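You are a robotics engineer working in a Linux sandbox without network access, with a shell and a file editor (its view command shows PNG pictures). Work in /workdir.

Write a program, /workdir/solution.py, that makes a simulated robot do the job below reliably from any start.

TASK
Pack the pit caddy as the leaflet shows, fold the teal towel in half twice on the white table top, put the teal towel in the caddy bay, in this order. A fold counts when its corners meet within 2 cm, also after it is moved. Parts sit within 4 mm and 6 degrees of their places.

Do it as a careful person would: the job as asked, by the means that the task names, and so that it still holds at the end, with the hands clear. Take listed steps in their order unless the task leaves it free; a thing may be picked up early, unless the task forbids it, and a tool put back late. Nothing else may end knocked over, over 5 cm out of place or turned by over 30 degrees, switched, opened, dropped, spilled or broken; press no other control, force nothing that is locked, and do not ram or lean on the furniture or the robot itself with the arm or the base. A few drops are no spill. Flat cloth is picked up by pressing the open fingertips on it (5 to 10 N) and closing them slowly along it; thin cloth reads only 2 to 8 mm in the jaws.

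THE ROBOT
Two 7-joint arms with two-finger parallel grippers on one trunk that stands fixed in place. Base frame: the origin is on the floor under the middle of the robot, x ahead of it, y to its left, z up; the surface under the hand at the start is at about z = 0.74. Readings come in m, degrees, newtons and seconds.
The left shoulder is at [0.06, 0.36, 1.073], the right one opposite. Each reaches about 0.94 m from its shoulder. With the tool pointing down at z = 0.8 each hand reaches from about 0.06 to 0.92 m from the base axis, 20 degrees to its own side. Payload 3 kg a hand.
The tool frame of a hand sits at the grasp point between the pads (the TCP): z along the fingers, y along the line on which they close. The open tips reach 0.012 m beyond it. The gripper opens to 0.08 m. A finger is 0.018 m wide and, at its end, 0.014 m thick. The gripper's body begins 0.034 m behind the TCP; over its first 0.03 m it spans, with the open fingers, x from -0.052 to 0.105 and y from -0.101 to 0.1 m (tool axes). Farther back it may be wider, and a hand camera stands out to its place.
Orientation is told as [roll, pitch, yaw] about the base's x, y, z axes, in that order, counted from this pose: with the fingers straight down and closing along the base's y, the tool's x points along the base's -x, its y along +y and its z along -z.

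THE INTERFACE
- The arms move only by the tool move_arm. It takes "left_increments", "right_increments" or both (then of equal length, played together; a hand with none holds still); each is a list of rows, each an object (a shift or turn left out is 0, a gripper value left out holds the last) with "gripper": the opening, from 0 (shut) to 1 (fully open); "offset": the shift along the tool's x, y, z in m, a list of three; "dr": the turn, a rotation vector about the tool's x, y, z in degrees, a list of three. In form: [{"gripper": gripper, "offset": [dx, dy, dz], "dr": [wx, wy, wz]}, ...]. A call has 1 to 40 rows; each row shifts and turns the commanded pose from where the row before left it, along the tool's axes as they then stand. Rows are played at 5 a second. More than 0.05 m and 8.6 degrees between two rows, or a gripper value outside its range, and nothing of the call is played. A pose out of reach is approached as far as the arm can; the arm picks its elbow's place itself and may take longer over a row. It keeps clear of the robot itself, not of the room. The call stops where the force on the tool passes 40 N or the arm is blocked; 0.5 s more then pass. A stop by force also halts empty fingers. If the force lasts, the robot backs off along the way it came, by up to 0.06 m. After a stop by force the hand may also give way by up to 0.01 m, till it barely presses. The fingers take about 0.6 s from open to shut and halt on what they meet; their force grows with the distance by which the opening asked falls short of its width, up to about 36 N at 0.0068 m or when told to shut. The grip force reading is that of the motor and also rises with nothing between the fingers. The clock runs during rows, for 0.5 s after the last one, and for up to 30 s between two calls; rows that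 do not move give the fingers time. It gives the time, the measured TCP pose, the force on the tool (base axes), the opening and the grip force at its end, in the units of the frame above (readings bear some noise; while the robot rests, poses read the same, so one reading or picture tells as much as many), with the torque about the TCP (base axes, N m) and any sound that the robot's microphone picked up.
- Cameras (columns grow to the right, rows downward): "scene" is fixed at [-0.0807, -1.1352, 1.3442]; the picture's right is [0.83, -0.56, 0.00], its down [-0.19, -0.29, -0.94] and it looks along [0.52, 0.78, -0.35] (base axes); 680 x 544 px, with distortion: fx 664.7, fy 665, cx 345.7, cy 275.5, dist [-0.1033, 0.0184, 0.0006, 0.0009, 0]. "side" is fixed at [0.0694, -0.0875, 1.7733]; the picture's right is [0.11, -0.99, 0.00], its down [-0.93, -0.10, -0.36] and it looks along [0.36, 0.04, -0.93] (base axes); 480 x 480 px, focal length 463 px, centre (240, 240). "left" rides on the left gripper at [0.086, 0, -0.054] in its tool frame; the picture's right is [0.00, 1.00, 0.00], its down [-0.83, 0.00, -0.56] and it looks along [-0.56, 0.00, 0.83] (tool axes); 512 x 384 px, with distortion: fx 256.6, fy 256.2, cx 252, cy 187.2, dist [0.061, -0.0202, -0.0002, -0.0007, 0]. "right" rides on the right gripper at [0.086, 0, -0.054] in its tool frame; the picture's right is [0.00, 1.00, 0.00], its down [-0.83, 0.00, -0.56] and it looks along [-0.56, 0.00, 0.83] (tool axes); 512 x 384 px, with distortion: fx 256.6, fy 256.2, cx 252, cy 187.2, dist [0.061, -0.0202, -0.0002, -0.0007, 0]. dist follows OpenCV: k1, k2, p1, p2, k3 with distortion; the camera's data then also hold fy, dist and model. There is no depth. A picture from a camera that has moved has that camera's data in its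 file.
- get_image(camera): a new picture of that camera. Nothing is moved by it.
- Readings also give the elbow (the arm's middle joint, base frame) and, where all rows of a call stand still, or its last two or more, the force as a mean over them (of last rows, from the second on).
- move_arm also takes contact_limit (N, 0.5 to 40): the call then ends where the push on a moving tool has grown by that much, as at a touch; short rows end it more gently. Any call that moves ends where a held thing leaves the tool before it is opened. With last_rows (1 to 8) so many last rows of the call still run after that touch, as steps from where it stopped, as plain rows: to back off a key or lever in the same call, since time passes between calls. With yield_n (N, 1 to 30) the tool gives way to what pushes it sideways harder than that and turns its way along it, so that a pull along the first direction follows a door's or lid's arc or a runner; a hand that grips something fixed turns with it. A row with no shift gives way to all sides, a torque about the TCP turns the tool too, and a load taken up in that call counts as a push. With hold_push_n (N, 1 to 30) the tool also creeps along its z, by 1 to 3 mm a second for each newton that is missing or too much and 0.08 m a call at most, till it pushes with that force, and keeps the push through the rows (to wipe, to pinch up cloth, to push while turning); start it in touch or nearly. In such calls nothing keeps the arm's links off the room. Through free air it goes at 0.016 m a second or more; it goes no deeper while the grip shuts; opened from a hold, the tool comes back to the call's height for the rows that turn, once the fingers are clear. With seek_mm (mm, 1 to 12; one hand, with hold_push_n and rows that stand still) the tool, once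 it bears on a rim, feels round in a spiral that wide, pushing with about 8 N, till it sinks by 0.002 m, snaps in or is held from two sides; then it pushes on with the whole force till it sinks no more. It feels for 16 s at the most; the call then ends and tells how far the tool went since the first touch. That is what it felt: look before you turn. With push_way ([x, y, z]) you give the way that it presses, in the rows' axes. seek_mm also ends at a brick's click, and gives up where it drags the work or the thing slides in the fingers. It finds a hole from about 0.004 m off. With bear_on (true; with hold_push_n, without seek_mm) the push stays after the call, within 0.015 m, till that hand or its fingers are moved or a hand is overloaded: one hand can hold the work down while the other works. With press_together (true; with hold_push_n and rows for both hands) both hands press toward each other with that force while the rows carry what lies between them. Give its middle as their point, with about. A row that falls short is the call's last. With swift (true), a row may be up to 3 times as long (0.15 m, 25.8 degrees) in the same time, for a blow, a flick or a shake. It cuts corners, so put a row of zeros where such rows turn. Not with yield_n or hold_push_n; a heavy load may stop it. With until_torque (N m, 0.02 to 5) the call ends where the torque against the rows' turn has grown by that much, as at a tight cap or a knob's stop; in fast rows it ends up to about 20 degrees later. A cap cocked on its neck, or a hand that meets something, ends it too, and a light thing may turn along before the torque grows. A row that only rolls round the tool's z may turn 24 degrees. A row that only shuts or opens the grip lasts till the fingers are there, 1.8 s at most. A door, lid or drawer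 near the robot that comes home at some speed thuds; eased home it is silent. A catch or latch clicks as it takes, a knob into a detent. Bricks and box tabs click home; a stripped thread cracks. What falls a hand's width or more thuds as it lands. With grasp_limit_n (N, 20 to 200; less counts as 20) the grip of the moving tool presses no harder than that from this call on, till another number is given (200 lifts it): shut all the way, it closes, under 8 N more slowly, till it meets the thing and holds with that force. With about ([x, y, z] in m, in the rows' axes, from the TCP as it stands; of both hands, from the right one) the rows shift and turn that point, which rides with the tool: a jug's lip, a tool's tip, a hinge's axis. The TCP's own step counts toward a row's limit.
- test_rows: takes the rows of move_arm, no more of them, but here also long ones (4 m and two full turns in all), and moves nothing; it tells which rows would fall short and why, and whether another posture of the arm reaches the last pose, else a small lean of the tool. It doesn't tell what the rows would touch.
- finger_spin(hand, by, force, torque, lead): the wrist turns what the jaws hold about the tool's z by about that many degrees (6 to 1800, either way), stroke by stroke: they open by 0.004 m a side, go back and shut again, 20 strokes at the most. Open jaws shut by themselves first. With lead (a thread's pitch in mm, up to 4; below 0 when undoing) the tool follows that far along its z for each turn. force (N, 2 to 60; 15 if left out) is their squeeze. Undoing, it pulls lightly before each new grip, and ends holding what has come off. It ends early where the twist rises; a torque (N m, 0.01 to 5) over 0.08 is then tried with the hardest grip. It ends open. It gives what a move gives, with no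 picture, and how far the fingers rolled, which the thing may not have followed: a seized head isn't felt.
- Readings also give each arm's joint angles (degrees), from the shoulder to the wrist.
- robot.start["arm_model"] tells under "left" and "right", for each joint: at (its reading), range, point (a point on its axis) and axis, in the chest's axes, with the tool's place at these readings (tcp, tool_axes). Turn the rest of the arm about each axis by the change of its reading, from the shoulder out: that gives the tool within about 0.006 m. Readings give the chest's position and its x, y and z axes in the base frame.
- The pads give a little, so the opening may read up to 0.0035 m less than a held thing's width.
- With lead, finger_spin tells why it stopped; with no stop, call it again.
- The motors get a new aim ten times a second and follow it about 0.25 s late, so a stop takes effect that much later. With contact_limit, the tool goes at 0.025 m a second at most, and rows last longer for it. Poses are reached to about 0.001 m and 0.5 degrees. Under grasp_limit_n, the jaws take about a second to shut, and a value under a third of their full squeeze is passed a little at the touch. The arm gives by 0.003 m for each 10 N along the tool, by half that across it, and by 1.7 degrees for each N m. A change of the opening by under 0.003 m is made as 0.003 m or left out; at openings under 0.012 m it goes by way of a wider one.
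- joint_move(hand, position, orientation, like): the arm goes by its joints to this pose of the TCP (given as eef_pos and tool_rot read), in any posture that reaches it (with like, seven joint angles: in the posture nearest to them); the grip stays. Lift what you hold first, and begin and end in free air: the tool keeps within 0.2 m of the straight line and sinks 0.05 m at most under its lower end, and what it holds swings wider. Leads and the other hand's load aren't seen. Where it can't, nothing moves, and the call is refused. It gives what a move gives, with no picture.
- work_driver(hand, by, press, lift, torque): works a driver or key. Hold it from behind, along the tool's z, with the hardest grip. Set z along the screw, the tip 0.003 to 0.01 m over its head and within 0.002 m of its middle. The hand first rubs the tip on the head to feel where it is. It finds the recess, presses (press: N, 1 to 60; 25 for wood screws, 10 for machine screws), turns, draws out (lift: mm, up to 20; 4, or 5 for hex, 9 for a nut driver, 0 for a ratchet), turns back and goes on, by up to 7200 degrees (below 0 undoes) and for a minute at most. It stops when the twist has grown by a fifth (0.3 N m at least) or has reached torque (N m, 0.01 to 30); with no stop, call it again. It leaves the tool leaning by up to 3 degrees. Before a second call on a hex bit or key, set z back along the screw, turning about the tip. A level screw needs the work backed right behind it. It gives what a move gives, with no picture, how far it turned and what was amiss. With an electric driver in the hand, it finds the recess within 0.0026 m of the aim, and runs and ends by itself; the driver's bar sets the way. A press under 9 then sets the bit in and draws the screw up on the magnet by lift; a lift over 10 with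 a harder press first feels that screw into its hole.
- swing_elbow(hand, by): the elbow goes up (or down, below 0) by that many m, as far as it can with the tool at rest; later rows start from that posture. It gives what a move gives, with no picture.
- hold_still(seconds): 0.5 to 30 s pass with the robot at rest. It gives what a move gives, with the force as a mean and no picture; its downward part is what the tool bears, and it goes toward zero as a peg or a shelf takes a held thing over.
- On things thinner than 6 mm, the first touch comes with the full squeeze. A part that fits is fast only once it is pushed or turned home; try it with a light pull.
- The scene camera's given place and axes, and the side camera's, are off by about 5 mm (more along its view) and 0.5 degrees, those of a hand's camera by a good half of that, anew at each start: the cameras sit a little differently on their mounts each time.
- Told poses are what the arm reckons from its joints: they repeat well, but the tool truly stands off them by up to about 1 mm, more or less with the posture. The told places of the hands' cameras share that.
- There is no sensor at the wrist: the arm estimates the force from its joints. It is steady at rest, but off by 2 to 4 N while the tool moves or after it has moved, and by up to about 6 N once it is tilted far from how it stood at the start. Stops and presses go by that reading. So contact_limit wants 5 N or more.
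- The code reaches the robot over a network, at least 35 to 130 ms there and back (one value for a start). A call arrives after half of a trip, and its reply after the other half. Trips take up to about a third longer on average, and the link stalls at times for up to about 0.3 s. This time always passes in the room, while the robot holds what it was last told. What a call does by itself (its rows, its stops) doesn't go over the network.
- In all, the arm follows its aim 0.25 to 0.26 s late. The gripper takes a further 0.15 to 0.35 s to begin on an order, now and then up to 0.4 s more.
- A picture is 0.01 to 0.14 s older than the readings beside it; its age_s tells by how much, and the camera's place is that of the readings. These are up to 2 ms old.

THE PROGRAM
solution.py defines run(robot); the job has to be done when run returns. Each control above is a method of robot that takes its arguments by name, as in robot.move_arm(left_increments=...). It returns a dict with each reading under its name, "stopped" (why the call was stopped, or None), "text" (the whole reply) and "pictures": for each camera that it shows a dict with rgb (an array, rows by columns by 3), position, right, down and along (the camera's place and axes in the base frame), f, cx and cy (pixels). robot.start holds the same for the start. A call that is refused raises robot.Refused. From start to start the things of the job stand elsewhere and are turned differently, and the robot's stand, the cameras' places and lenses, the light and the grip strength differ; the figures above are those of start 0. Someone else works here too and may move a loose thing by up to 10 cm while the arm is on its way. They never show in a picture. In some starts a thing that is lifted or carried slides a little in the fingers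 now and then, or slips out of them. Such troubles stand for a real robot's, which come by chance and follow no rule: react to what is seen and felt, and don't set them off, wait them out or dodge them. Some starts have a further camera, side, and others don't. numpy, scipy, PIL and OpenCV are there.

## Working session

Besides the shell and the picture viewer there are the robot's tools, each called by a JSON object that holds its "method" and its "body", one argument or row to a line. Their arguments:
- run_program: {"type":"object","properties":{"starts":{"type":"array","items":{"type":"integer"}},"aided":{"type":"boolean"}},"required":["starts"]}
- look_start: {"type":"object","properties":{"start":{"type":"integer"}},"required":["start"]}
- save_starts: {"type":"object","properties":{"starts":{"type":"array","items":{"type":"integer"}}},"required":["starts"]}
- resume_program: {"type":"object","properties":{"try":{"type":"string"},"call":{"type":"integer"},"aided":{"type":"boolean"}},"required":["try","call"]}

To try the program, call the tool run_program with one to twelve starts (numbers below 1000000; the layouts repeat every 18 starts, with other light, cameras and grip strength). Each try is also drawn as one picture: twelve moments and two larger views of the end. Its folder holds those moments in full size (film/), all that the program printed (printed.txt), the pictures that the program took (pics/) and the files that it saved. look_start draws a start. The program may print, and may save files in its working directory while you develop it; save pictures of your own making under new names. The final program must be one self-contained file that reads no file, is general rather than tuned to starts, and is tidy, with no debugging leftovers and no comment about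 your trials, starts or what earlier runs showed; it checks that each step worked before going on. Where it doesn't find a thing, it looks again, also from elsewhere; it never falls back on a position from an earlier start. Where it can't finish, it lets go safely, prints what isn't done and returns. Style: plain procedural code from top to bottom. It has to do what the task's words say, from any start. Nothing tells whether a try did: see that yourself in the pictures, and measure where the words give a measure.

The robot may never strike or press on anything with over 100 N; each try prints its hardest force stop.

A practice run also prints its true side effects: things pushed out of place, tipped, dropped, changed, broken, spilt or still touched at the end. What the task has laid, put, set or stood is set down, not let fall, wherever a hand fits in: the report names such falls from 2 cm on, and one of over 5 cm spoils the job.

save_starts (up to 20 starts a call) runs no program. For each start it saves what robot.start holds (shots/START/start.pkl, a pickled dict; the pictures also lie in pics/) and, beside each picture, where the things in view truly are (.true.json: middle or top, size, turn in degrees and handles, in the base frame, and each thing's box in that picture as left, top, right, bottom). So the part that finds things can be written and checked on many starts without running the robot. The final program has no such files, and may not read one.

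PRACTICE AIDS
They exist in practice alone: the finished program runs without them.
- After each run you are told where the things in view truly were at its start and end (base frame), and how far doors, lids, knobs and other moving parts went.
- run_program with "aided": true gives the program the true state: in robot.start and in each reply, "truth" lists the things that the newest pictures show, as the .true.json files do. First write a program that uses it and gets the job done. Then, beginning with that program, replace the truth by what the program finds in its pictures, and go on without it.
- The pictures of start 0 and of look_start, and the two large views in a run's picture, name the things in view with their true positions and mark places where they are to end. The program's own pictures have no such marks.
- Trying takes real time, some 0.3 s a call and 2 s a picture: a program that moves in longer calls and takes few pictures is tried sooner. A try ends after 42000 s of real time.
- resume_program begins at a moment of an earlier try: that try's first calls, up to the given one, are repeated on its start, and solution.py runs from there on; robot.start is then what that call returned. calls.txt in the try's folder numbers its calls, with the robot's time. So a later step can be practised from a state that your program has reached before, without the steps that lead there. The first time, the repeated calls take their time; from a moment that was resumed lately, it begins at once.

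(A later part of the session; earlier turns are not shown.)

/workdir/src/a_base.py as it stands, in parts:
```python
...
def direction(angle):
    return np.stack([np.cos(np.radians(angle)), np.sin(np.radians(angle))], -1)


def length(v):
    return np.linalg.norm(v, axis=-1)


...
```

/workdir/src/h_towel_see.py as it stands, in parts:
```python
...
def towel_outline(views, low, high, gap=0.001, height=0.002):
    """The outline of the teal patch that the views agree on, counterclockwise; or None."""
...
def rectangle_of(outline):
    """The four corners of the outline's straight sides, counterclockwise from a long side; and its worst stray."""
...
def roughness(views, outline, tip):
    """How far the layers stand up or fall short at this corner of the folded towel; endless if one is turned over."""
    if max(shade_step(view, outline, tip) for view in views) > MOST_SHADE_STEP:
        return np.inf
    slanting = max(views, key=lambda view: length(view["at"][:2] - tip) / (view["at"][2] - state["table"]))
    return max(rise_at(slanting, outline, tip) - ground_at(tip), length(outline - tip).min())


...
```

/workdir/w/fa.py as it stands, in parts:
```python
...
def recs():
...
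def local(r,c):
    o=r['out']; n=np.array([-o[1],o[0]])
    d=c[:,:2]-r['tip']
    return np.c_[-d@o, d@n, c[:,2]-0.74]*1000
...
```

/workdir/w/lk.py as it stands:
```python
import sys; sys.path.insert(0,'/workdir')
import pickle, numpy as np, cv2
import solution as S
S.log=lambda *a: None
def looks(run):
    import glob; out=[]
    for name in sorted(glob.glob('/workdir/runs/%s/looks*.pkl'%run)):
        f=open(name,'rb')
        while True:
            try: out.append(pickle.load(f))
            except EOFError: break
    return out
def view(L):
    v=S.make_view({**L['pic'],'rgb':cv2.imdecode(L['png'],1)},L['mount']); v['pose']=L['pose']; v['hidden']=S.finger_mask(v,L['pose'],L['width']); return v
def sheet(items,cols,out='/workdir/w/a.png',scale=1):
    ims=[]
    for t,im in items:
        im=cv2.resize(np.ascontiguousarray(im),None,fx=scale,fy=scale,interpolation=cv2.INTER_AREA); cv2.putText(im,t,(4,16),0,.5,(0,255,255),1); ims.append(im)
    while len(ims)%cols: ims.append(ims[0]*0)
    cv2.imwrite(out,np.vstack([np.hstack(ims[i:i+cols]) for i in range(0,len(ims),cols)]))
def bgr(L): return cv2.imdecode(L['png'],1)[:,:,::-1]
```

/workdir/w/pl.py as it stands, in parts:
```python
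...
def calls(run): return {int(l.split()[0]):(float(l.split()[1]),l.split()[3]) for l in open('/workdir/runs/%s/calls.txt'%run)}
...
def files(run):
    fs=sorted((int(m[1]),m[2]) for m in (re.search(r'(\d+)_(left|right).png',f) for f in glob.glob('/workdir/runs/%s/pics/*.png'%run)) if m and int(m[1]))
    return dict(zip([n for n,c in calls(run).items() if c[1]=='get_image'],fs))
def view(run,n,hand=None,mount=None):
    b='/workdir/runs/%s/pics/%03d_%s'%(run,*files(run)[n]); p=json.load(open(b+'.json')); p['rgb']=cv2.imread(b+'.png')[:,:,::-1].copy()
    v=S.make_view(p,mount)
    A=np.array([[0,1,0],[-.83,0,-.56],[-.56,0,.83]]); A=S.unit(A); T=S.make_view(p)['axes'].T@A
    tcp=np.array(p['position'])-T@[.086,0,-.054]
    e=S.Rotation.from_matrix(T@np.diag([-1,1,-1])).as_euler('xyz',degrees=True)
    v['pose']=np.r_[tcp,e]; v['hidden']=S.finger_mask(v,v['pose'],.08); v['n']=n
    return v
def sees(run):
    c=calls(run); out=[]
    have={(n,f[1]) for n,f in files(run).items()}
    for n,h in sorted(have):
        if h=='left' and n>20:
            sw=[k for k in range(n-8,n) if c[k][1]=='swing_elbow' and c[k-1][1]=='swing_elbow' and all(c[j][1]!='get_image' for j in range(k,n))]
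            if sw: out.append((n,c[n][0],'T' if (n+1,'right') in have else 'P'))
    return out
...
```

```bash
cd /workdir/w && cat > fc.py <<'EOF'
from fa import *
R=recs()
np.set_printoptions(precision=2,suppress=True,linewidth=200)
for kind in ('strip','packet'):
    Z=[];P=[]
    for r in R:
        if r['kind']==kind and r['feel']:
            H=np.array(r['feel'][1])
            if abs(H[:,0]-H[:,2]).max()>0.5: print(r['run'],'unsettled',H[:,0]-H[:,2],H[:,1],H[:,3], r['feel'][0], H[0,4:6]); continue
            Z.append(H[:,2]); P.append(H[:,6:8])
    Z=np.array(Z);P=np.array(P)
    print(kind,'mean',Z.mean(0),'sd',Z.std(0),'rel sd',(Z-Z[:,4:]).std(0))
    print('tilt mean abs',np.abs(P).mean(0).T, 'diff sd',(P-P[:,2:3]).std(0).T)
    C=Z-np.radians(np.abs(P))@[14,9]
    print('corr mean',C.mean(0),'sd',C.std(0),'rel sd',(C-C[:,4:]).std(0))
    for X in (Z,C):
        s=(X[:,1]+X[:,2])/2-X[:,3]; print(np.sort(s))
EOF
python3 fc.py; sed -n 1,120p ../src/c_move.py
```

```text
127 unsettled [0.7 0.1 0.8 0.  1.1] [1.6 3.9 2.5 4.9 0.6] [4.1 4.9 7.4 4.7 3.8] right [ 0.44 -0.06]
127 unsettled [ 1.5  0.  -0.1  0.   1.5] [1.7 4.9 5.5 4.8 1.8] [4.3 4.7 4.4 4.7 5.8] right [ 0.59 -0.35]
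127 unsettled [1.8 1.2 0.9 1.  3. ] [2.8 1.6 3.5 3.7 1.9] [3.2 3.6 4.2 4.6 2.7] right [ 0.59 -0.35]
135 unsettled [0.3 0.1 0.  0.  1.6] [2.8 4.4 5.3 5.1 1.4] [4.9 5.8 4.7 5.3 4.2] right [ 0.58 -0.22]
142 unsettled [ 0.9 -0.1  0.   0.1 -0.1] [1.3 5.3 3.4 5.3 7.1] [4.9 4.7 4.1 5.5 5.1] right [ 0.6  -0.17]
142 unsettled [ 1.2  0.  -0.1  0.1  0. ] [1.2 5.  5.6 4.2 6.6] [5.4 5.  4.1 4.5 5. ] right [0.49 0.13]
142 unsettled [0.1 0.1 0.  0.  0.5] [3.6 4.  4.9 5.9 0.8] [4.1 3.7 5.  5.  4.6] right [ 0.59 -0.17]
strip mean [2.71 3.05 3.02 2.77 0.29] sd [0.28 0.29 0.28 0.29 0.26] rel sd [0.17 0.21 0.23 0.23 0.  ]
tilt mean abs [[0.1  0.13 0.11 0.14 0.06]
 [0.12 0.11 0.14 0.12 0.08]] diff sd [[0.23 0.24 0.   0.27 0.21]
 [0.28 0.27 0.   0.27 0.22]]
corr mean [2.66 3.   2.97 2.71 0.26] sd [0.28 0.3  0.29 0.3  0.26] rel sd [0.17 0.2  0.23 0.24 0.  ]
[-0.05  0.    0.05  0.05  0.1   0.1   0.1   0.1   0.1   0.1   0.15  0.15  0.15  0.15  0.15  0.2   0.2   0.2   0.2   0.2   0.2   0.25  0.25  0.25  0.25  0.3   0.3   0.3   0.3   0.3   0.3   0.35  0.35
  0.35  0.4   0.4   0.45  0.45  0.5   0.5   0.55  0.6   0.6   1.  ]
[-0.09  0.02  0.05  0.05  0.06  0.07  0.08  0.08  0.09  0.1   0.13  0.13  0.15  0.15  0.17  0.17  0.2   0.21  0.22  0.24  0.24  0.25  0.25  0.25  0.25  0.27  0.27  0.27  0.3   0.31  0.34  0.35  0.36
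  0.37  0.37  0.38  0.47  0.52  0.52  0.58  0.59  0.6   0.65  1.03]
141 unsettled [0.  0.  0.  0.1 0.8] [4.4 4.8 5.2 3.7 1.4] [4.4 4.8 5.2 4.5 4. ] left [ 0.38 -0.08]
147 unsettled [-0.2 -0.2  0.   0.3  1.5] [5.1 5.7 5.2 3.8 1.9] [4.  4.5 5.3 4.6 2.7] right [0.4  0.12]
packet mean [4.87 5.31 5.04 4.17 0.32] sd [0.34 0.42 0.42 0.6  0.34] rel sd [0.25 0.25 0.25 0.46 0.  ]
tilt mean abs [[0.05 0.11 0.11 0.1  0.04]
 [0.15 0.15 0.11 0.1  0.08]] diff sd [[0.19 0.27 0.   0.25 0.19]
 [0.16 0.31 0.   0.24 0.22]]
corr mean [4.83 5.26 4.99 4.13 0.29] sd [0.35 0.42 0.43 0.6  0.34] rel sd [0.25 0.26 0.25 0.46 0.  ]
[0.4  0.5  0.6  0.6  0.7  0.7  0.8  0.8  0.8  0.9  0.95 1.   1.05 1.05 1.1  1.2  1.4  1.55 1.55 2.35]
[0.38 0.55 0.58 0.6  0.66 0.73 0.76 0.81 0.82 0.84 0.94 0.98 1.01 1.04 1.14 1.23 1.37 1.5  1.51 2.36]


# ---------------------------------------------------------------- moving

def note(reply, exact=()):
    """Keeps the readings, and from them the estimate of each hand's commanded pose."""
    state["reply"] = reply
    for hand in HANDS:
        pose = np.array(list(reply[hand + "_eef_pos"]) + list(reply[hand + "_tool_rot"]), float)
        aim = state["aim"].get(hand, pose)
        pose[3:] = aim[3:] + wrap(pose[3:] - aim[3:])
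        error = pose - aim
        near = np.linalg.norm(error[:3]) < 0.002 and np.abs(error[3:]).max() < 0.8
        state["aim"][hand] = aim + error * (0.25 if near and hand not in exact else 1.0)
        state["pose"][hand] = pose
        state["width"][hand] = reply[hand + "_gripper_width"]


def rows_through(poses):
    """The rows that lead from the first pose through the others."""
    rows = []
    for a, b in zip(poses, poses[1:]):
        axes = tool_axes(a)
        twist = Rotation.from_matrix(axes.T @ tool_axes(b)).as_rotvec(degrees=True)
        rows.append({"offset": (axes.T @ (b[:3] - a[:3])).tolist(), "dr": twist.tolist()})
    return rows


def fine_paths(ways, step, swing):
    """Each hand's waypoints cut into equally many steps, from its commanded pose on."""
    paths = {hand: [state["aim"][hand]] for hand in ways}
    for goals in zip(*ways.values()):
        gaps = [np.asarray(goal, float) - paths[hand][-1] for hand, goal in zip(ways, goals)]
        count = max(max(np.linalg.norm(gap[:3]) / step, np.hypot(abs(gap[3]) + abs(gap[5]), gap[4]) / swing)
                    for gap in gaps)
        for hand, goal in zip(ways, goals):
            paths[hand] += list(segment(paths[hand][-1], goal, max(int(np.ceil(count)), 1) + 1)[1:])
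    return paths


def wall_gap(elbow):
    """How far an elbow may still swing before the arm touches the wall on the left."""
    return state["walls"][1] - 0.055 - np.asarray(elbow)[..., 1]


def mind_elbow(robot, hand):
    """Raises an elbow that has swung outward, away from the wall beside the robot."""
    elbow = state["reply"][hand + "_elbow"]
    astray = SIDE[hand] * (elbow - arm_points(hand, state["pose"][hand])[0])[1]
    if astray > (0.015 if wall_gap(elbow) < 0.08 else 0.07):
        note(robot.swing_elbow(hand=hand, by=0.2))


def roomy(hand, pose):
    """The pose, moved ahead till the elbow no longer has to swing back behind the shoulder."""
    pose = np.array(pose, float)
    while arm_points(hand, pose)[0, 0] < SHOULDERS[hand][0] - 0.005:
        pose[0] += 0.01
    return pose


def off_walls(pose):
    """The pose, drawn back by as much as the hand would come too near to a wall."""
    beyond = hand_extent(pose, 0.08)[1][:2] - state["walls"] - [0.01, 0.05]
    return pose - np.r_[np.maximum(beyond, 0), 0, 0, 0, 0]


def move(robot, ways, step=0.04, opening=None, **options):
    """Moves hands through their waypoints together; returns why it stopped, or None."""
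    paths = fine_paths(ways, step, 7.5)
    paths = fine_paths({hand: map(off_walls, path[1:]) for hand, path in paths.items()}, 0.048, 8.4)
    near_wall = "left" in ways and wall_gap(arm_points("left", np.array(paths["left"]))[:, 0]).min() < 0.13
    batch = 40 if step < 0.02 else 4 if near_wall else 10
    for first in range(0, len(next(iter(paths.values()))) - 1, batch):
        rows = {}
        for hand, path in paths.items():
            stretch = path[first:first + batch + 1]
            rows[hand + "_increments"] = rows_through(stretch)
            if opening is not None:
                rows[hand + "_increments"][0]["gripper"] = float(np.clip(opening / 0.08, 0, 1))
            state["aim"][hand] = stretch[-1]
        reply = robot.move_arm(**rows, **options)
        note(reply, exact=ways if reply["stopped"] else ())
        for hand in ways if step > 0.01 and not options else ():
            mind_elbow(robot, hand)
        if reply["stopped"] or "out of reach" in reply["text"]:
            return reply["stopped"] or "out of reach"
    return None


def go(robot, hand, *poses, **options):
    return move(robot, {hand: poses}, **options)


def trust_readings(*hands):
    """Counts the next move from the measured pose, which takes out the arm's steady error."""
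    for hand in hands:
        state["aim"][hand] = state["pose"][hand].copy()


def set_jaws(robot, hand, opening, **options):
    note(robot.move_arm(**{hand + "_increments": [{"gripper": float(np.clip(opening / 0.08, 0, 1))}]}, **options))
    return state["width"][hand]


def in_reach(robot, ways, step=1.0):
    """Whether the arms can follow these waypoints from where they are."""
    paths = fine_paths(ways, step, 45.0)
    try:
        reply = robot.test_rows(**{hand + "_increments": rows_through(path) for hand, path in paths.items()})
    except robot.Refused:
        return False
    return "fall short" not in reply["text"]


def at_height(pose, height):
    return np.r_[pose[:2], state["table"] + height, pose[3:]]


def raised(pose, by):
```

```bash
cd /workdir; ls -d runs/10[2-8]_* | sed 's/runs.//' | tr '\n' ' '; echo; cat w/dev.py | head -80; tail -30 runs/106_start*/log.txt | cut -c1-200 | tail -64
```

```text
102_start70 102_start71 102_start72 102_start73 102_start74 102_start75 102_start76 102_start77 102_start78 102_start79 103_start70 103_start80 103_start81 103_start82 103_start83 103_start84 103_start85 103_start86 104_start102 104_start83 104_start87 104_start88 104_start89 104_start90 104_start91 104_start92 104_start93 104_start95 104_start97 104_start99 105_start109 105_start110 105_start111 105_start113 105_start114 105_start116 105_start117 105_start118 105_start120 105_start121 105_start122 105_start124 106_start14 106_start16 107_start126 107_start127 107_start128 107_start129 107_start130 107_start131 107_start132 107_start133 107_start134 107_start135 107_start136 107_start137 108_start138 108_start139 108_start140 108_start141 108_start142 108_start143 108_start144 108_start145 108_start146 108_start147 


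# ---------------- DEV instrumentation (not part of the final program)
import pickle as _pk, time as _tm, traceback as _tb, sys as _sys
np.set_printoptions(suppress=True, precision=4, linewidth=250)
_D = {"n": 0, "depth": 0, "looks": 0}
def _fmt(x):
    if isinstance(x, dict):
        if "foot" in x: return "<%s %s %s z%s y%.0f%s>" % (x["colour"], x["kind"], (x["foot"]*1000).round(1), np.degrees(x["axes"][:2,2]).round(1), heading(x["axes"][:,0]), " s%.2f" % x["score"] if "score" in x else "")
        if "raw" in x: return "view%s" % x.get("id", "")
        if "spot" in x: return "seat(%s %s %.3f)" % (x["colour"], x["kind"], x["rest"])
        return "{" + ",".join("%s:%s" % (k, _fmt(v)) for k, v in x.items()) + "}"
    if isinstance(x, np.ndarray): return str(x.round(4)) if x.size < 13 else "arr%s" % (x.shape,)
    if isinstance(x, (list, tuple)): return "[" + ", ".join(map(_fmt, x[:12])) + "]"
    if isinstance(x, (float, np.floating)): return "%.4g" % x
    if hasattr(x, "move_arm"): return ""
    return str(x)
def log(*a):
    with open("log.txt", "a") as f: f.write("%4d %6.1f %s%s\n" % (_D["n"], state.get("reply", {}).get("t", 0), " " * _D["depth"], " ".join(map(_fmt, a))))
def _wrap(name, args=True, pre=False, extra=None):
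    f = globals().get(name)
    if f is None: return
    def g(*a, **k):
        if pre: log(">", name, *(a if args else ()))
        _D["depth"] += 1; t = _tm.process_time()
        try: r = f(*a, **k)
        finally: _D["depth"] -= 1
        log(name, *(a if args and not pre else ()), "->", r, *(extra() if extra else ()), "cpu%.1f" % (_tm.process_time() - t) if _tm.process_time() - t > 1 else "")
        return r
    globals()[name] = g
_look = look
def look(robot, hand):
    v = _look(robot, hand); _D["looks"] += 1; v["id"] = "%d%s" % (_D["n"], hand[0])
    p = _D["pic"]
    with open("looks%s.pkl" % (_D["looks"] // 100 or ""), "ab") as f:
        _pk.dump(dict(n=_D["n"], hand=hand, by=_sys._getframe(1).f_code.co_name, pic={k: x for k, x in p.items() if k != "rgb"}, png=cv2.imencode(".png", p["rgb"])[1], pose=v["pose"], width=state["width"][hand], mount=state["mount"].get(hand), truth=_D.get("truth"),
                      state={k: x for k, x in state.items() if k not in ("views", "reply", "heaps")}), f)
    return v
class _Robot:
    def __init__(s, r): s.r = r; s.start = r.start; s.Refused = r.Refused
    def __getattr__(s, name):
        f = getattr(s.r, name)
        def g(**k):
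            _D["n"] += 1
            try: r = f(**k)
            except s.Refused as e: log("REFUSED", name, str(e)[:200]); raise
            if "truth" in r: _D["truth"] = r["truth"]
            if name == "get_image": _D["pic"] = r["pictures"][k["camera"]]
            elif name in ("swing_elbow", "joint_move"): log("SWING" if name[0] == "s" else "UNWIND", _sys._getframe(1).f_code.co_name, k["hand"], state["reply"][k["hand"] + "_elbow"], r[k["hand"] + "_elbow"], np.round(state["reply"][k["hand"] + "_joint angles"]), np.round(r[k["hand"] + "_joint angles"]))
            elif name == "test_rows":
                if "fall short" in r["text"]: log("short:", r["text"][:130].replace("\n", " "))
            else:
                snd = [l for l in r["text"].splitlines() if "sound" in l.lower() or "heard" in l.lower()]
                extra = [l for l in r["text"].splitlines() if "out of reach" in l or (l.split(":")[0] not in r and not l.startswith(("chest", "left_", "right_", "t:")))]
                if "blocked" in str(r.get("stopped")): log("BLOCK", r["left_elbow"], r["right_elbow"], np.round(r["left_joint angles"]), np.round(r["right_joint angles"]))
                if extra and not r.get("stopped"): log("TEXT", " | ".join(extra)[:400])
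                if r.get("stopped") or snd or "contact_limit" in k or "hold_push_n" in k:
                    log("STOP" if r.get("stopped") else "move", str(r.get("stopped")).replace("the force on the tool changed by as much as was asked","touch")[:330], snd, *[(h[0], np.array(r[h + "_eef_pos"]), np.array(r[h + "_force"]), r[h + "_gripper_width"], *((np.array(r[h + "_torque"]), np.array(r[h + "_tool_rot"])) if "hold_push_n" in k else ())) for h in HANDS if h + "_increments" in k])
            return r
        return g
for _n in ("find_caddy", "find_leaflet", "find_mount", "nothing_moved", "in_reach"): _wrap(_n, args=False)
for _n in ("refit_caddy",): _wrap(_n)
for _n in ("check_grip", "set_jaws"): _wrap(_n)
_wrap("plan_transfer", args=False)
for _n in ("fill_seat", "pick_up", "insert", "shift", "set_down"): _wrap(_n, pre=True)
_wrap("survey", extra=lambda: (len(state["views"]), state["parts"]))
_pl = part_likeness
def part_likeness(views, part, *a, **k):
    r = _pl(views, part, *a, **k)
    if _sys._getframe(1).f_code.co_name in ("pick_up", "fill_seat") or (_sys._getframe(1).f_code.co_name == "nothing_moved" and r < 0.5): log("likeness", views, part, r)
    return r
_run = run
def run(robot):
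    try: _run(_Robot(robot))
    except Exception: log(_tb.format_exc()); print(_tb.format_exc()[-600:])
    log("END", [s["filled"] for s in state["seats"]]); _pk.dump({k: x for k, x in state.items() if k not in ("views", "reply")}, open("state.pkl", "wb"))
    print("calls", _D["n"], "looks", _D["looks"], "filled", sum(s["filled"] for s in state["seats"]))
for _n in ("plan_lift", "free_hems"): _wrap(_n, args=False)
_wrap("reach_lay", args=False, extra=lambda: (state["way"], state["aim"]["left"].round(2), state["aim"]["right"].round(2)))
_wrap("nip", extra=lambda: (state["width"],))tail: cannot open 'runs/106_start*/log.txt' for reading: No such file or directory
```

```bash
cd /workdir/w && ls pl_*.pkl | tr '\n' ' '; cat > fd.py <<'EOF'
from pl import *
import pickle
from multiprocessing import Pool
def f(run):
    ss=sees(run); c=calls(run); fs=files(run); out=[]
    for i,(n,t,k) in enumerate(ss):
        if k=='T': out.append('.'); continue
        nxt=ss[i+1][0] if i+1<len(ss) else n+14
        near=[m for m in fs if n<m<nxt]
        v=view(run,n); o=S.towel_outline([v],np.array([.15,-.6]),np.array([.95,.65]),height=.004)
        if o is None or not near: out.append(' P-'); continue
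        w=view(run,near[0])
        if abs(w['pose'][3])>2 or abs(w['pose'][4])>2: out.append(' draw'); continue
        cs=S.rectangle_of(o)[0]
        d=S.direction(w['pose'][5])
        tips=[w['pose'][:2]+s*d*x for x in (.124,.08) for s in (1,-1)]
        tip=cs[S.length(cs[:,None]-np.array(tips)).min(1).argmin()]
        out.append(' [%.1f]'%(1000*S.roughness([v,w],o,tip)))
    return run,int(c[max(c)][0]),''.join(out)
S.ground_at=lambda s:0
with Pool() as p:
    for r in p.map(f,['107_start%d'%s for s in range(126,138)]+['108_start%d'%s for s in range(138,148)]): print(*r)
EOF
time python3 fd.py; grep -n "CADDY_FLOOR *[,=]" ../src/*.py | head -2
```

```text
pl_107_126.pkl pl_107_128.pkl pl_107_129.pkl pl_107_130.pkl pl_107_131.pkl pl_107_132.pkl pl_107_133.pkl pl_107_134.pkl pl_107_137.pkl pl_108_139.pkl pl_108_144.pkl pl_108_146.pkl 107_start126 5215 ...................... P-.............. draw [2.2] [2.3]................. draw [17.5] [2.8] [2.5].................. P-..... draw [12.0] [1.8]
107_start127 1087 ........ draw [4.5] [5.5]
107_start128 3972 ............................. draw [10.0] [8.5] [7.0] [15.5]............................. draw [16.5] [7.5] [12.5]
107_start129 1858 ............. draw [12.0] [19.0]......... draw [12.0] [18.0]
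107_start130 3506 .................................................... draw [12.5] [7.5] [2.0]
107_start131 2980 ........................................ draw [10.0] [15.0]
107_start132 2045 ............ draw [17.0] [1.7] P-....... draw [1.7] [2.1]
107_start133 5447 .............. P-........... draw [11.8] [4.5]..............................................................
107_start134 5428 ........... draw [13.5] [11.5] [11.5]........................ draw [23.0] [2.8] P-........ draw [inf] [12.5] [1.7]........................... P-........
107_start135 867 ..... draw [4.0] [8.0]
107_start136 964 ...... draw [7.0] [1.7]
107_start137 1537 ............ draw [16.5] [13.5] [1.6]
108_start138 2094 ......................... draw [15.0] [13.5] [19.5]
108_start139 4966 ............. draw draw draw draw P-.................. draw [13.5] P-....................................... draw [9.5] [3.6]
108_start140 2621 ..................... draw [12.5] [11.0] [1.3] [18.5]........... draw [5.0] [6.5]
108_start141 2137 ......... draw P-........ draw [15.0] [13.0] [12.0]....... draw [9.0] [10.5]
108_start142 2756 ....................... draw [inf] [2.3].............. draw [12.5] [3.3] [16.0]
108_start143 1444 .......... draw [15.5]
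108_start144 3788 ............................................... draw [2.6] [11.5] [3.1]
108_start145 2062 ............ draw [13.0] [12.5] [13.0]............ draw [15.0] [11.5] [17.5]
108_start146 5723 ............... draw [17.5]................ draw [10.4]...............................................
108_start147 1047 ....... draw [8.5] [11.5]
../src/d_world.py:8:CADDY_WALL, CADDY_FLOOR, CADDY_DIVIDER = 0.037, 0.004, 0.042
../src/d_world.py:81:    seats += [("pack", "blue", spot, CADDY_FLOOR, SOCKET_TOP) for spot in SOCKETS]
real	0m19.472s
user	0m34.107s
sys	0m2.538s
```

```bash
cd /workdir/w && cat > fe.py <<'EOF'
from fa import *
R=recs()
np.set_printoptions(precision=2,suppress=True,linewidth=200)
for kind in ('strip','packet'):
    A=[]
    for i,r in enumerate(R):
        if r['kind']==kind and r['feel']:
            H=np.array(r['feel'][1]); z=H[:,2]; c=r['after']
            if z[3]>z[2]+1: continue
            p=list(min(((0,1),(2,3)),key=lambda p:np.linalg.norm(c[list(p),:2]-r['tip'],axis=1).min())) if kind=='strip' else [0,1,2,3]
            L=local(r,c[p]); sil=((r['tip']-r['outline'])@r['out']).min()*1000
            g=max(np.linalg.norm(a-b) for a in L for b in L)
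            act=((r['tip']-H[3,4:6])@r['out'])*1000
            A.append((sil,L[:,0].min(),L[:,0].max(),L[:,0].mean(),(z[1]+z[2])/2-z[3],g,act,(z[1]+z[2])/2-z[0],(z[1]+z[2])/2-z[4],z[3]-z[4]))
    A=np.array(A); good=A[:,5]<(19 if kind=='strip' else 22.5)
    print(kind,'mean',A[good].mean(0),'sd',A[good].std(0)); print(np.corrcoef(A[good].T)[[0,4]])
    print('resid min',(A[good,1]-A[good,0]).std(),'max',(A[good,2]-A[good,0]).std(), np.polyfit(A[good,0],A[good,4],1),np.polyfit(A[good,3],A[good,4],1))
    print(A[~good])
    if kind=='packet': print(A[good])
EOF
python3 fe.py; cat t43.py | head -80
```

```text
strip mean [4.44 0.82 3.91 2.36 0.23 8.69 7.07 0.31 2.74 2.51] sd [2.   2.31 2.65 2.06 0.14 3.5  0.33 0.16 0.14 0.18]
[[ 1.    0.26  0.16  0.25  0.33 -0.03 -0.13  0.04 -0.01 -0.26]
 [ 0.33  0.14  0.25  0.24  1.    0.16  0.19  0.27  0.16 -0.65]]
resid min 2.633916642642195 max 3.0514708854577193 [0.02 0.13] [0.02 0.19]
[[ 7.63  3.66 30.47 17.07  1.   26.85  7.34  0.8   3.3   2.3 ]
 [ 3.19  0.5  17.66  9.08  0.6  37.54  6.91 -0.1   2.2   1.6 ]
 [ 5.01  1.91  5.88  3.9   0.45 21.12  7.12  0.55  2.65  2.2 ]
 [ 3.55 -4.21 12.32  4.06  0.55 23.41  6.68  0.05  2.65  2.1 ]
 [ 3.45 -1.75 18.95  8.6   1.1  27.37  7.12  0.    2.9   1.8 ]
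 [ 6.04  3.14 25.73 14.44  0.6  25.1   6.87  0.7   3.3   2.7 ]]
packet mean [ 2.92  2.05  9.92  5.63  0.87 16.32  6.91  0.34  4.87  3.99] sd [2.19 2.74 2.64 2.29 0.29 2.89 0.33 0.24 0.17 0.35]
[[ 1.    0.5  -0.14  0.31  0.47  0.23 -0.11 -0.23  0.17 -0.31]
 [ 0.47  0.87  0.51  0.88  1.    0.38  0.42 -0.51 -0.11 -0.88]]
resid min 2.516033895328121 max 3.652243154678606 [0.06 0.69] [0.11 0.25]
[[ 3.81  1.89 30.12 16.42  2.35 29.14  6.66  0.95  5.35  3.  ]
 [ 7.08  4.85  8.09  5.88  1.2  22.65  7.09  0.5   4.9   3.7 ]
 [ 8.82  5.06 11.66  9.08  1.05 27.22  7.34 -0.25  4.65  3.6 ]
 [ 6.92  9.41 16.37 13.99  1.55 22.93  7.25 -0.75  4.45  2.9 ]
 [ 2.09  6.34 26.85 16.6   1.75 23.49  7.42  0.55  5.05  3.3 ]]
[[ 7.61  8.1  10.98  9.88  1.55 19.82  6.78 -0.05  4.75  3.2 ]
 [ 2.33  0.56 11.96  5.5   0.6  14.73  6.52  0.2   4.9   4.3 ]
 [ 2.72  2.14 10.56  6.26  0.8  12.25  7.15  0.3   4.8   4.  ]
 [ 0.24  2.53  9.51  6.07  1.05 17.49  7.16  0.05  4.65  3.6 ]
 [ 2.92  4.11  9.29  5.94  1.1  14.49  7.01  0.3   5.3   4.2 ]
 [ 3.32  1.45 11.26  6.4   0.8  21.84  7.12  0.    4.6   3.8 ]
 [-0.29  1.68 12.78  7.47  0.95 14.07  7.62  0.25  4.65  3.7 ]
 [ 4.88  2.03  4.15  3.27  0.6  12.25  6.84  0.6   5.    4.4 ]
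 [ 2.36 -0.97 14.33  5.49  0.9  18.87  6.86  0.2   4.7   3.8 ]
 [ 1.87 -1.92  6.52  1.94  0.4  11.4   6.58  0.6   5.    4.6 ]
 [ 1.38 -1.66  6.52  0.73  0.5  17.12  6.37  0.8   5.    4.5 ]
 [ 5.73  8.   12.32  9.45  1.4  15.94  6.97  0.5   5.    3.6 ]
 [ 7.06  1.74  8.28  5.41  1.   19.62  7.09  0.1   4.9   3.9 ]
 [ 0.67  3.9   9.29  6.73  0.8  18.71  6.48  0.3   4.9   4.1 ]
 [ 1.22  2.51 13.66  7.05  1.   15.84  7.45  0.6   4.9   3.9 ]
 [ 2.18  0.88  8.66  3.53  0.7  18.17  6.82  0.4   4.8   4.1 ]
 [ 3.35 -0.19  8.53  4.61  0.7  14.9   6.72  0.6   4.9   4.2 ]]
# fake-robot crash test of the towel part
from lk import *
from scipy.spatial.transform import Rotation
import time
run='097_start50'
st=pickle.load(open('/workdir/runs/%s/state.pkl'%run,'rb')); S.state.update(st); S.state.update(spans=[],failed=[],rounds=0,folds=0,way=np.array([1.,0]))
class R:
    class Refused(Exception): pass
    pose={h:S.rest_pose(h) for h in S.HANDS}; w={h:.08 for h in S.HANDS}; n=0
    def rep(s):
        d={'stopped':None,'text':'','t':0}
        for h in S.HANDS: d.update({h+'_eef_pos':list(s.pose[h][:3]),h+'_tool_rot':list(s.pose[h][3:]),h+'_gripper_width':max(s.w[h],.0035),h+'_elbow':S.arm_points(h,s.pose[h])[0],h+'_joint angles':[0]*7})
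        return d
    def move_arm(s,**k):
        import json; json.dumps(k); s.n+=1
        for h in S.HANDS:
            rows=k.get(h+'_increments',[]); assert len(rows)<=40
            for r in rows:
                A=S.tool_axes(s.pose[h]); o=np.array(r.get('offset',[0,0,0.])); dr=np.array(r.get('dr',[0,0,0.])); assert np.linalg.norm(o)<=.05 and np.linalg.norm(dr)<=8.6,(o,dr)
                s.pose[h]=S.pose_from(s.pose[h][:3]+A@o,A@Rotation.from_rotvec(dr,degrees=True).as_matrix())
                if 'gripper' in r: s.w[h]=r['gripper']*.08
        assert any(h+'_increments' in k for h in S.HANDS)
        return s.rep()
    def test_rows(s,**k): return {'text':''}
    def swing_elbow(s,**k): return s.rep()
r=R(); S.state['aim']={}; S.note(r.rep())
def rect(c,a,b,yaw,cut=0):
    P=np.array([[-a,-b],[a,-b],[a,b-cut],[a-cut,b],[-a,b],[-a,-b]])/2; L=np.vstack([S.segment(p,q,int(np.linalg.norm(q-p)/.002)+2)[:-1] for p,q in zip(P,P[1:])]); return c+L@S.turn(yaw)[:2,:2].T
seq=iter([.12,.12,.06,0,0,0,0,0])
def see_towel(robot):
    S.stand_back(robot); x,y=.5,-.1
    S.move(robot,S.abreast({h:S.roomy(h,[x-.09*s,y+.145*s,1.1,0,-3,-90*s]) for h,s in S.SIDE.items()}),opening=.08)
    o=rect(S.state['towel'],.389,.275/(1+S.state['folds']),S.heading(S.state['way'])+90,next(seq)); S.flatness=lambda *a:1
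    print('see',S.state['folds']); return [],o
def see_packet(robot):
    S.stand_back(robot); c=S.state['towel']
    if np.abs(S.caddy_spots(c)-S.BAY).max()<.03: c=S.in_caddy(S.BAY)[:2]
    print('packet',S.caddy_spots(c)); return None,rect(c,.2,.14,S.heading(S.state['way']))
S.see_towel=see_towel; S.see_packet=see_packet; S.look=lambda *a:None; S.edge_near=lambda v,s,o:s; S.chart_table=lambda r:None
for n in ('packet_roughness','fold_along','fold_across','lay_flat','draw_packet','give_up','stow_towel'):
    def w(f,n):
        def g(*a,**k):
            t=time.time(); x=f(*a,**k); print(n,x,round(time.time()-t,1)); return x
        return g
    setattr(S,n,w(getattr(S,n),n))
_c=S.packet_roughness
_r=iter([.011,.011,.011,.011,.014,.01]); S.roughness=lambda *a:next(_r,.008)
S.state['towel']=np.array([.52,S.state['caddy'][1]-.42]); S.pack_towel(r); print(r.n)
```

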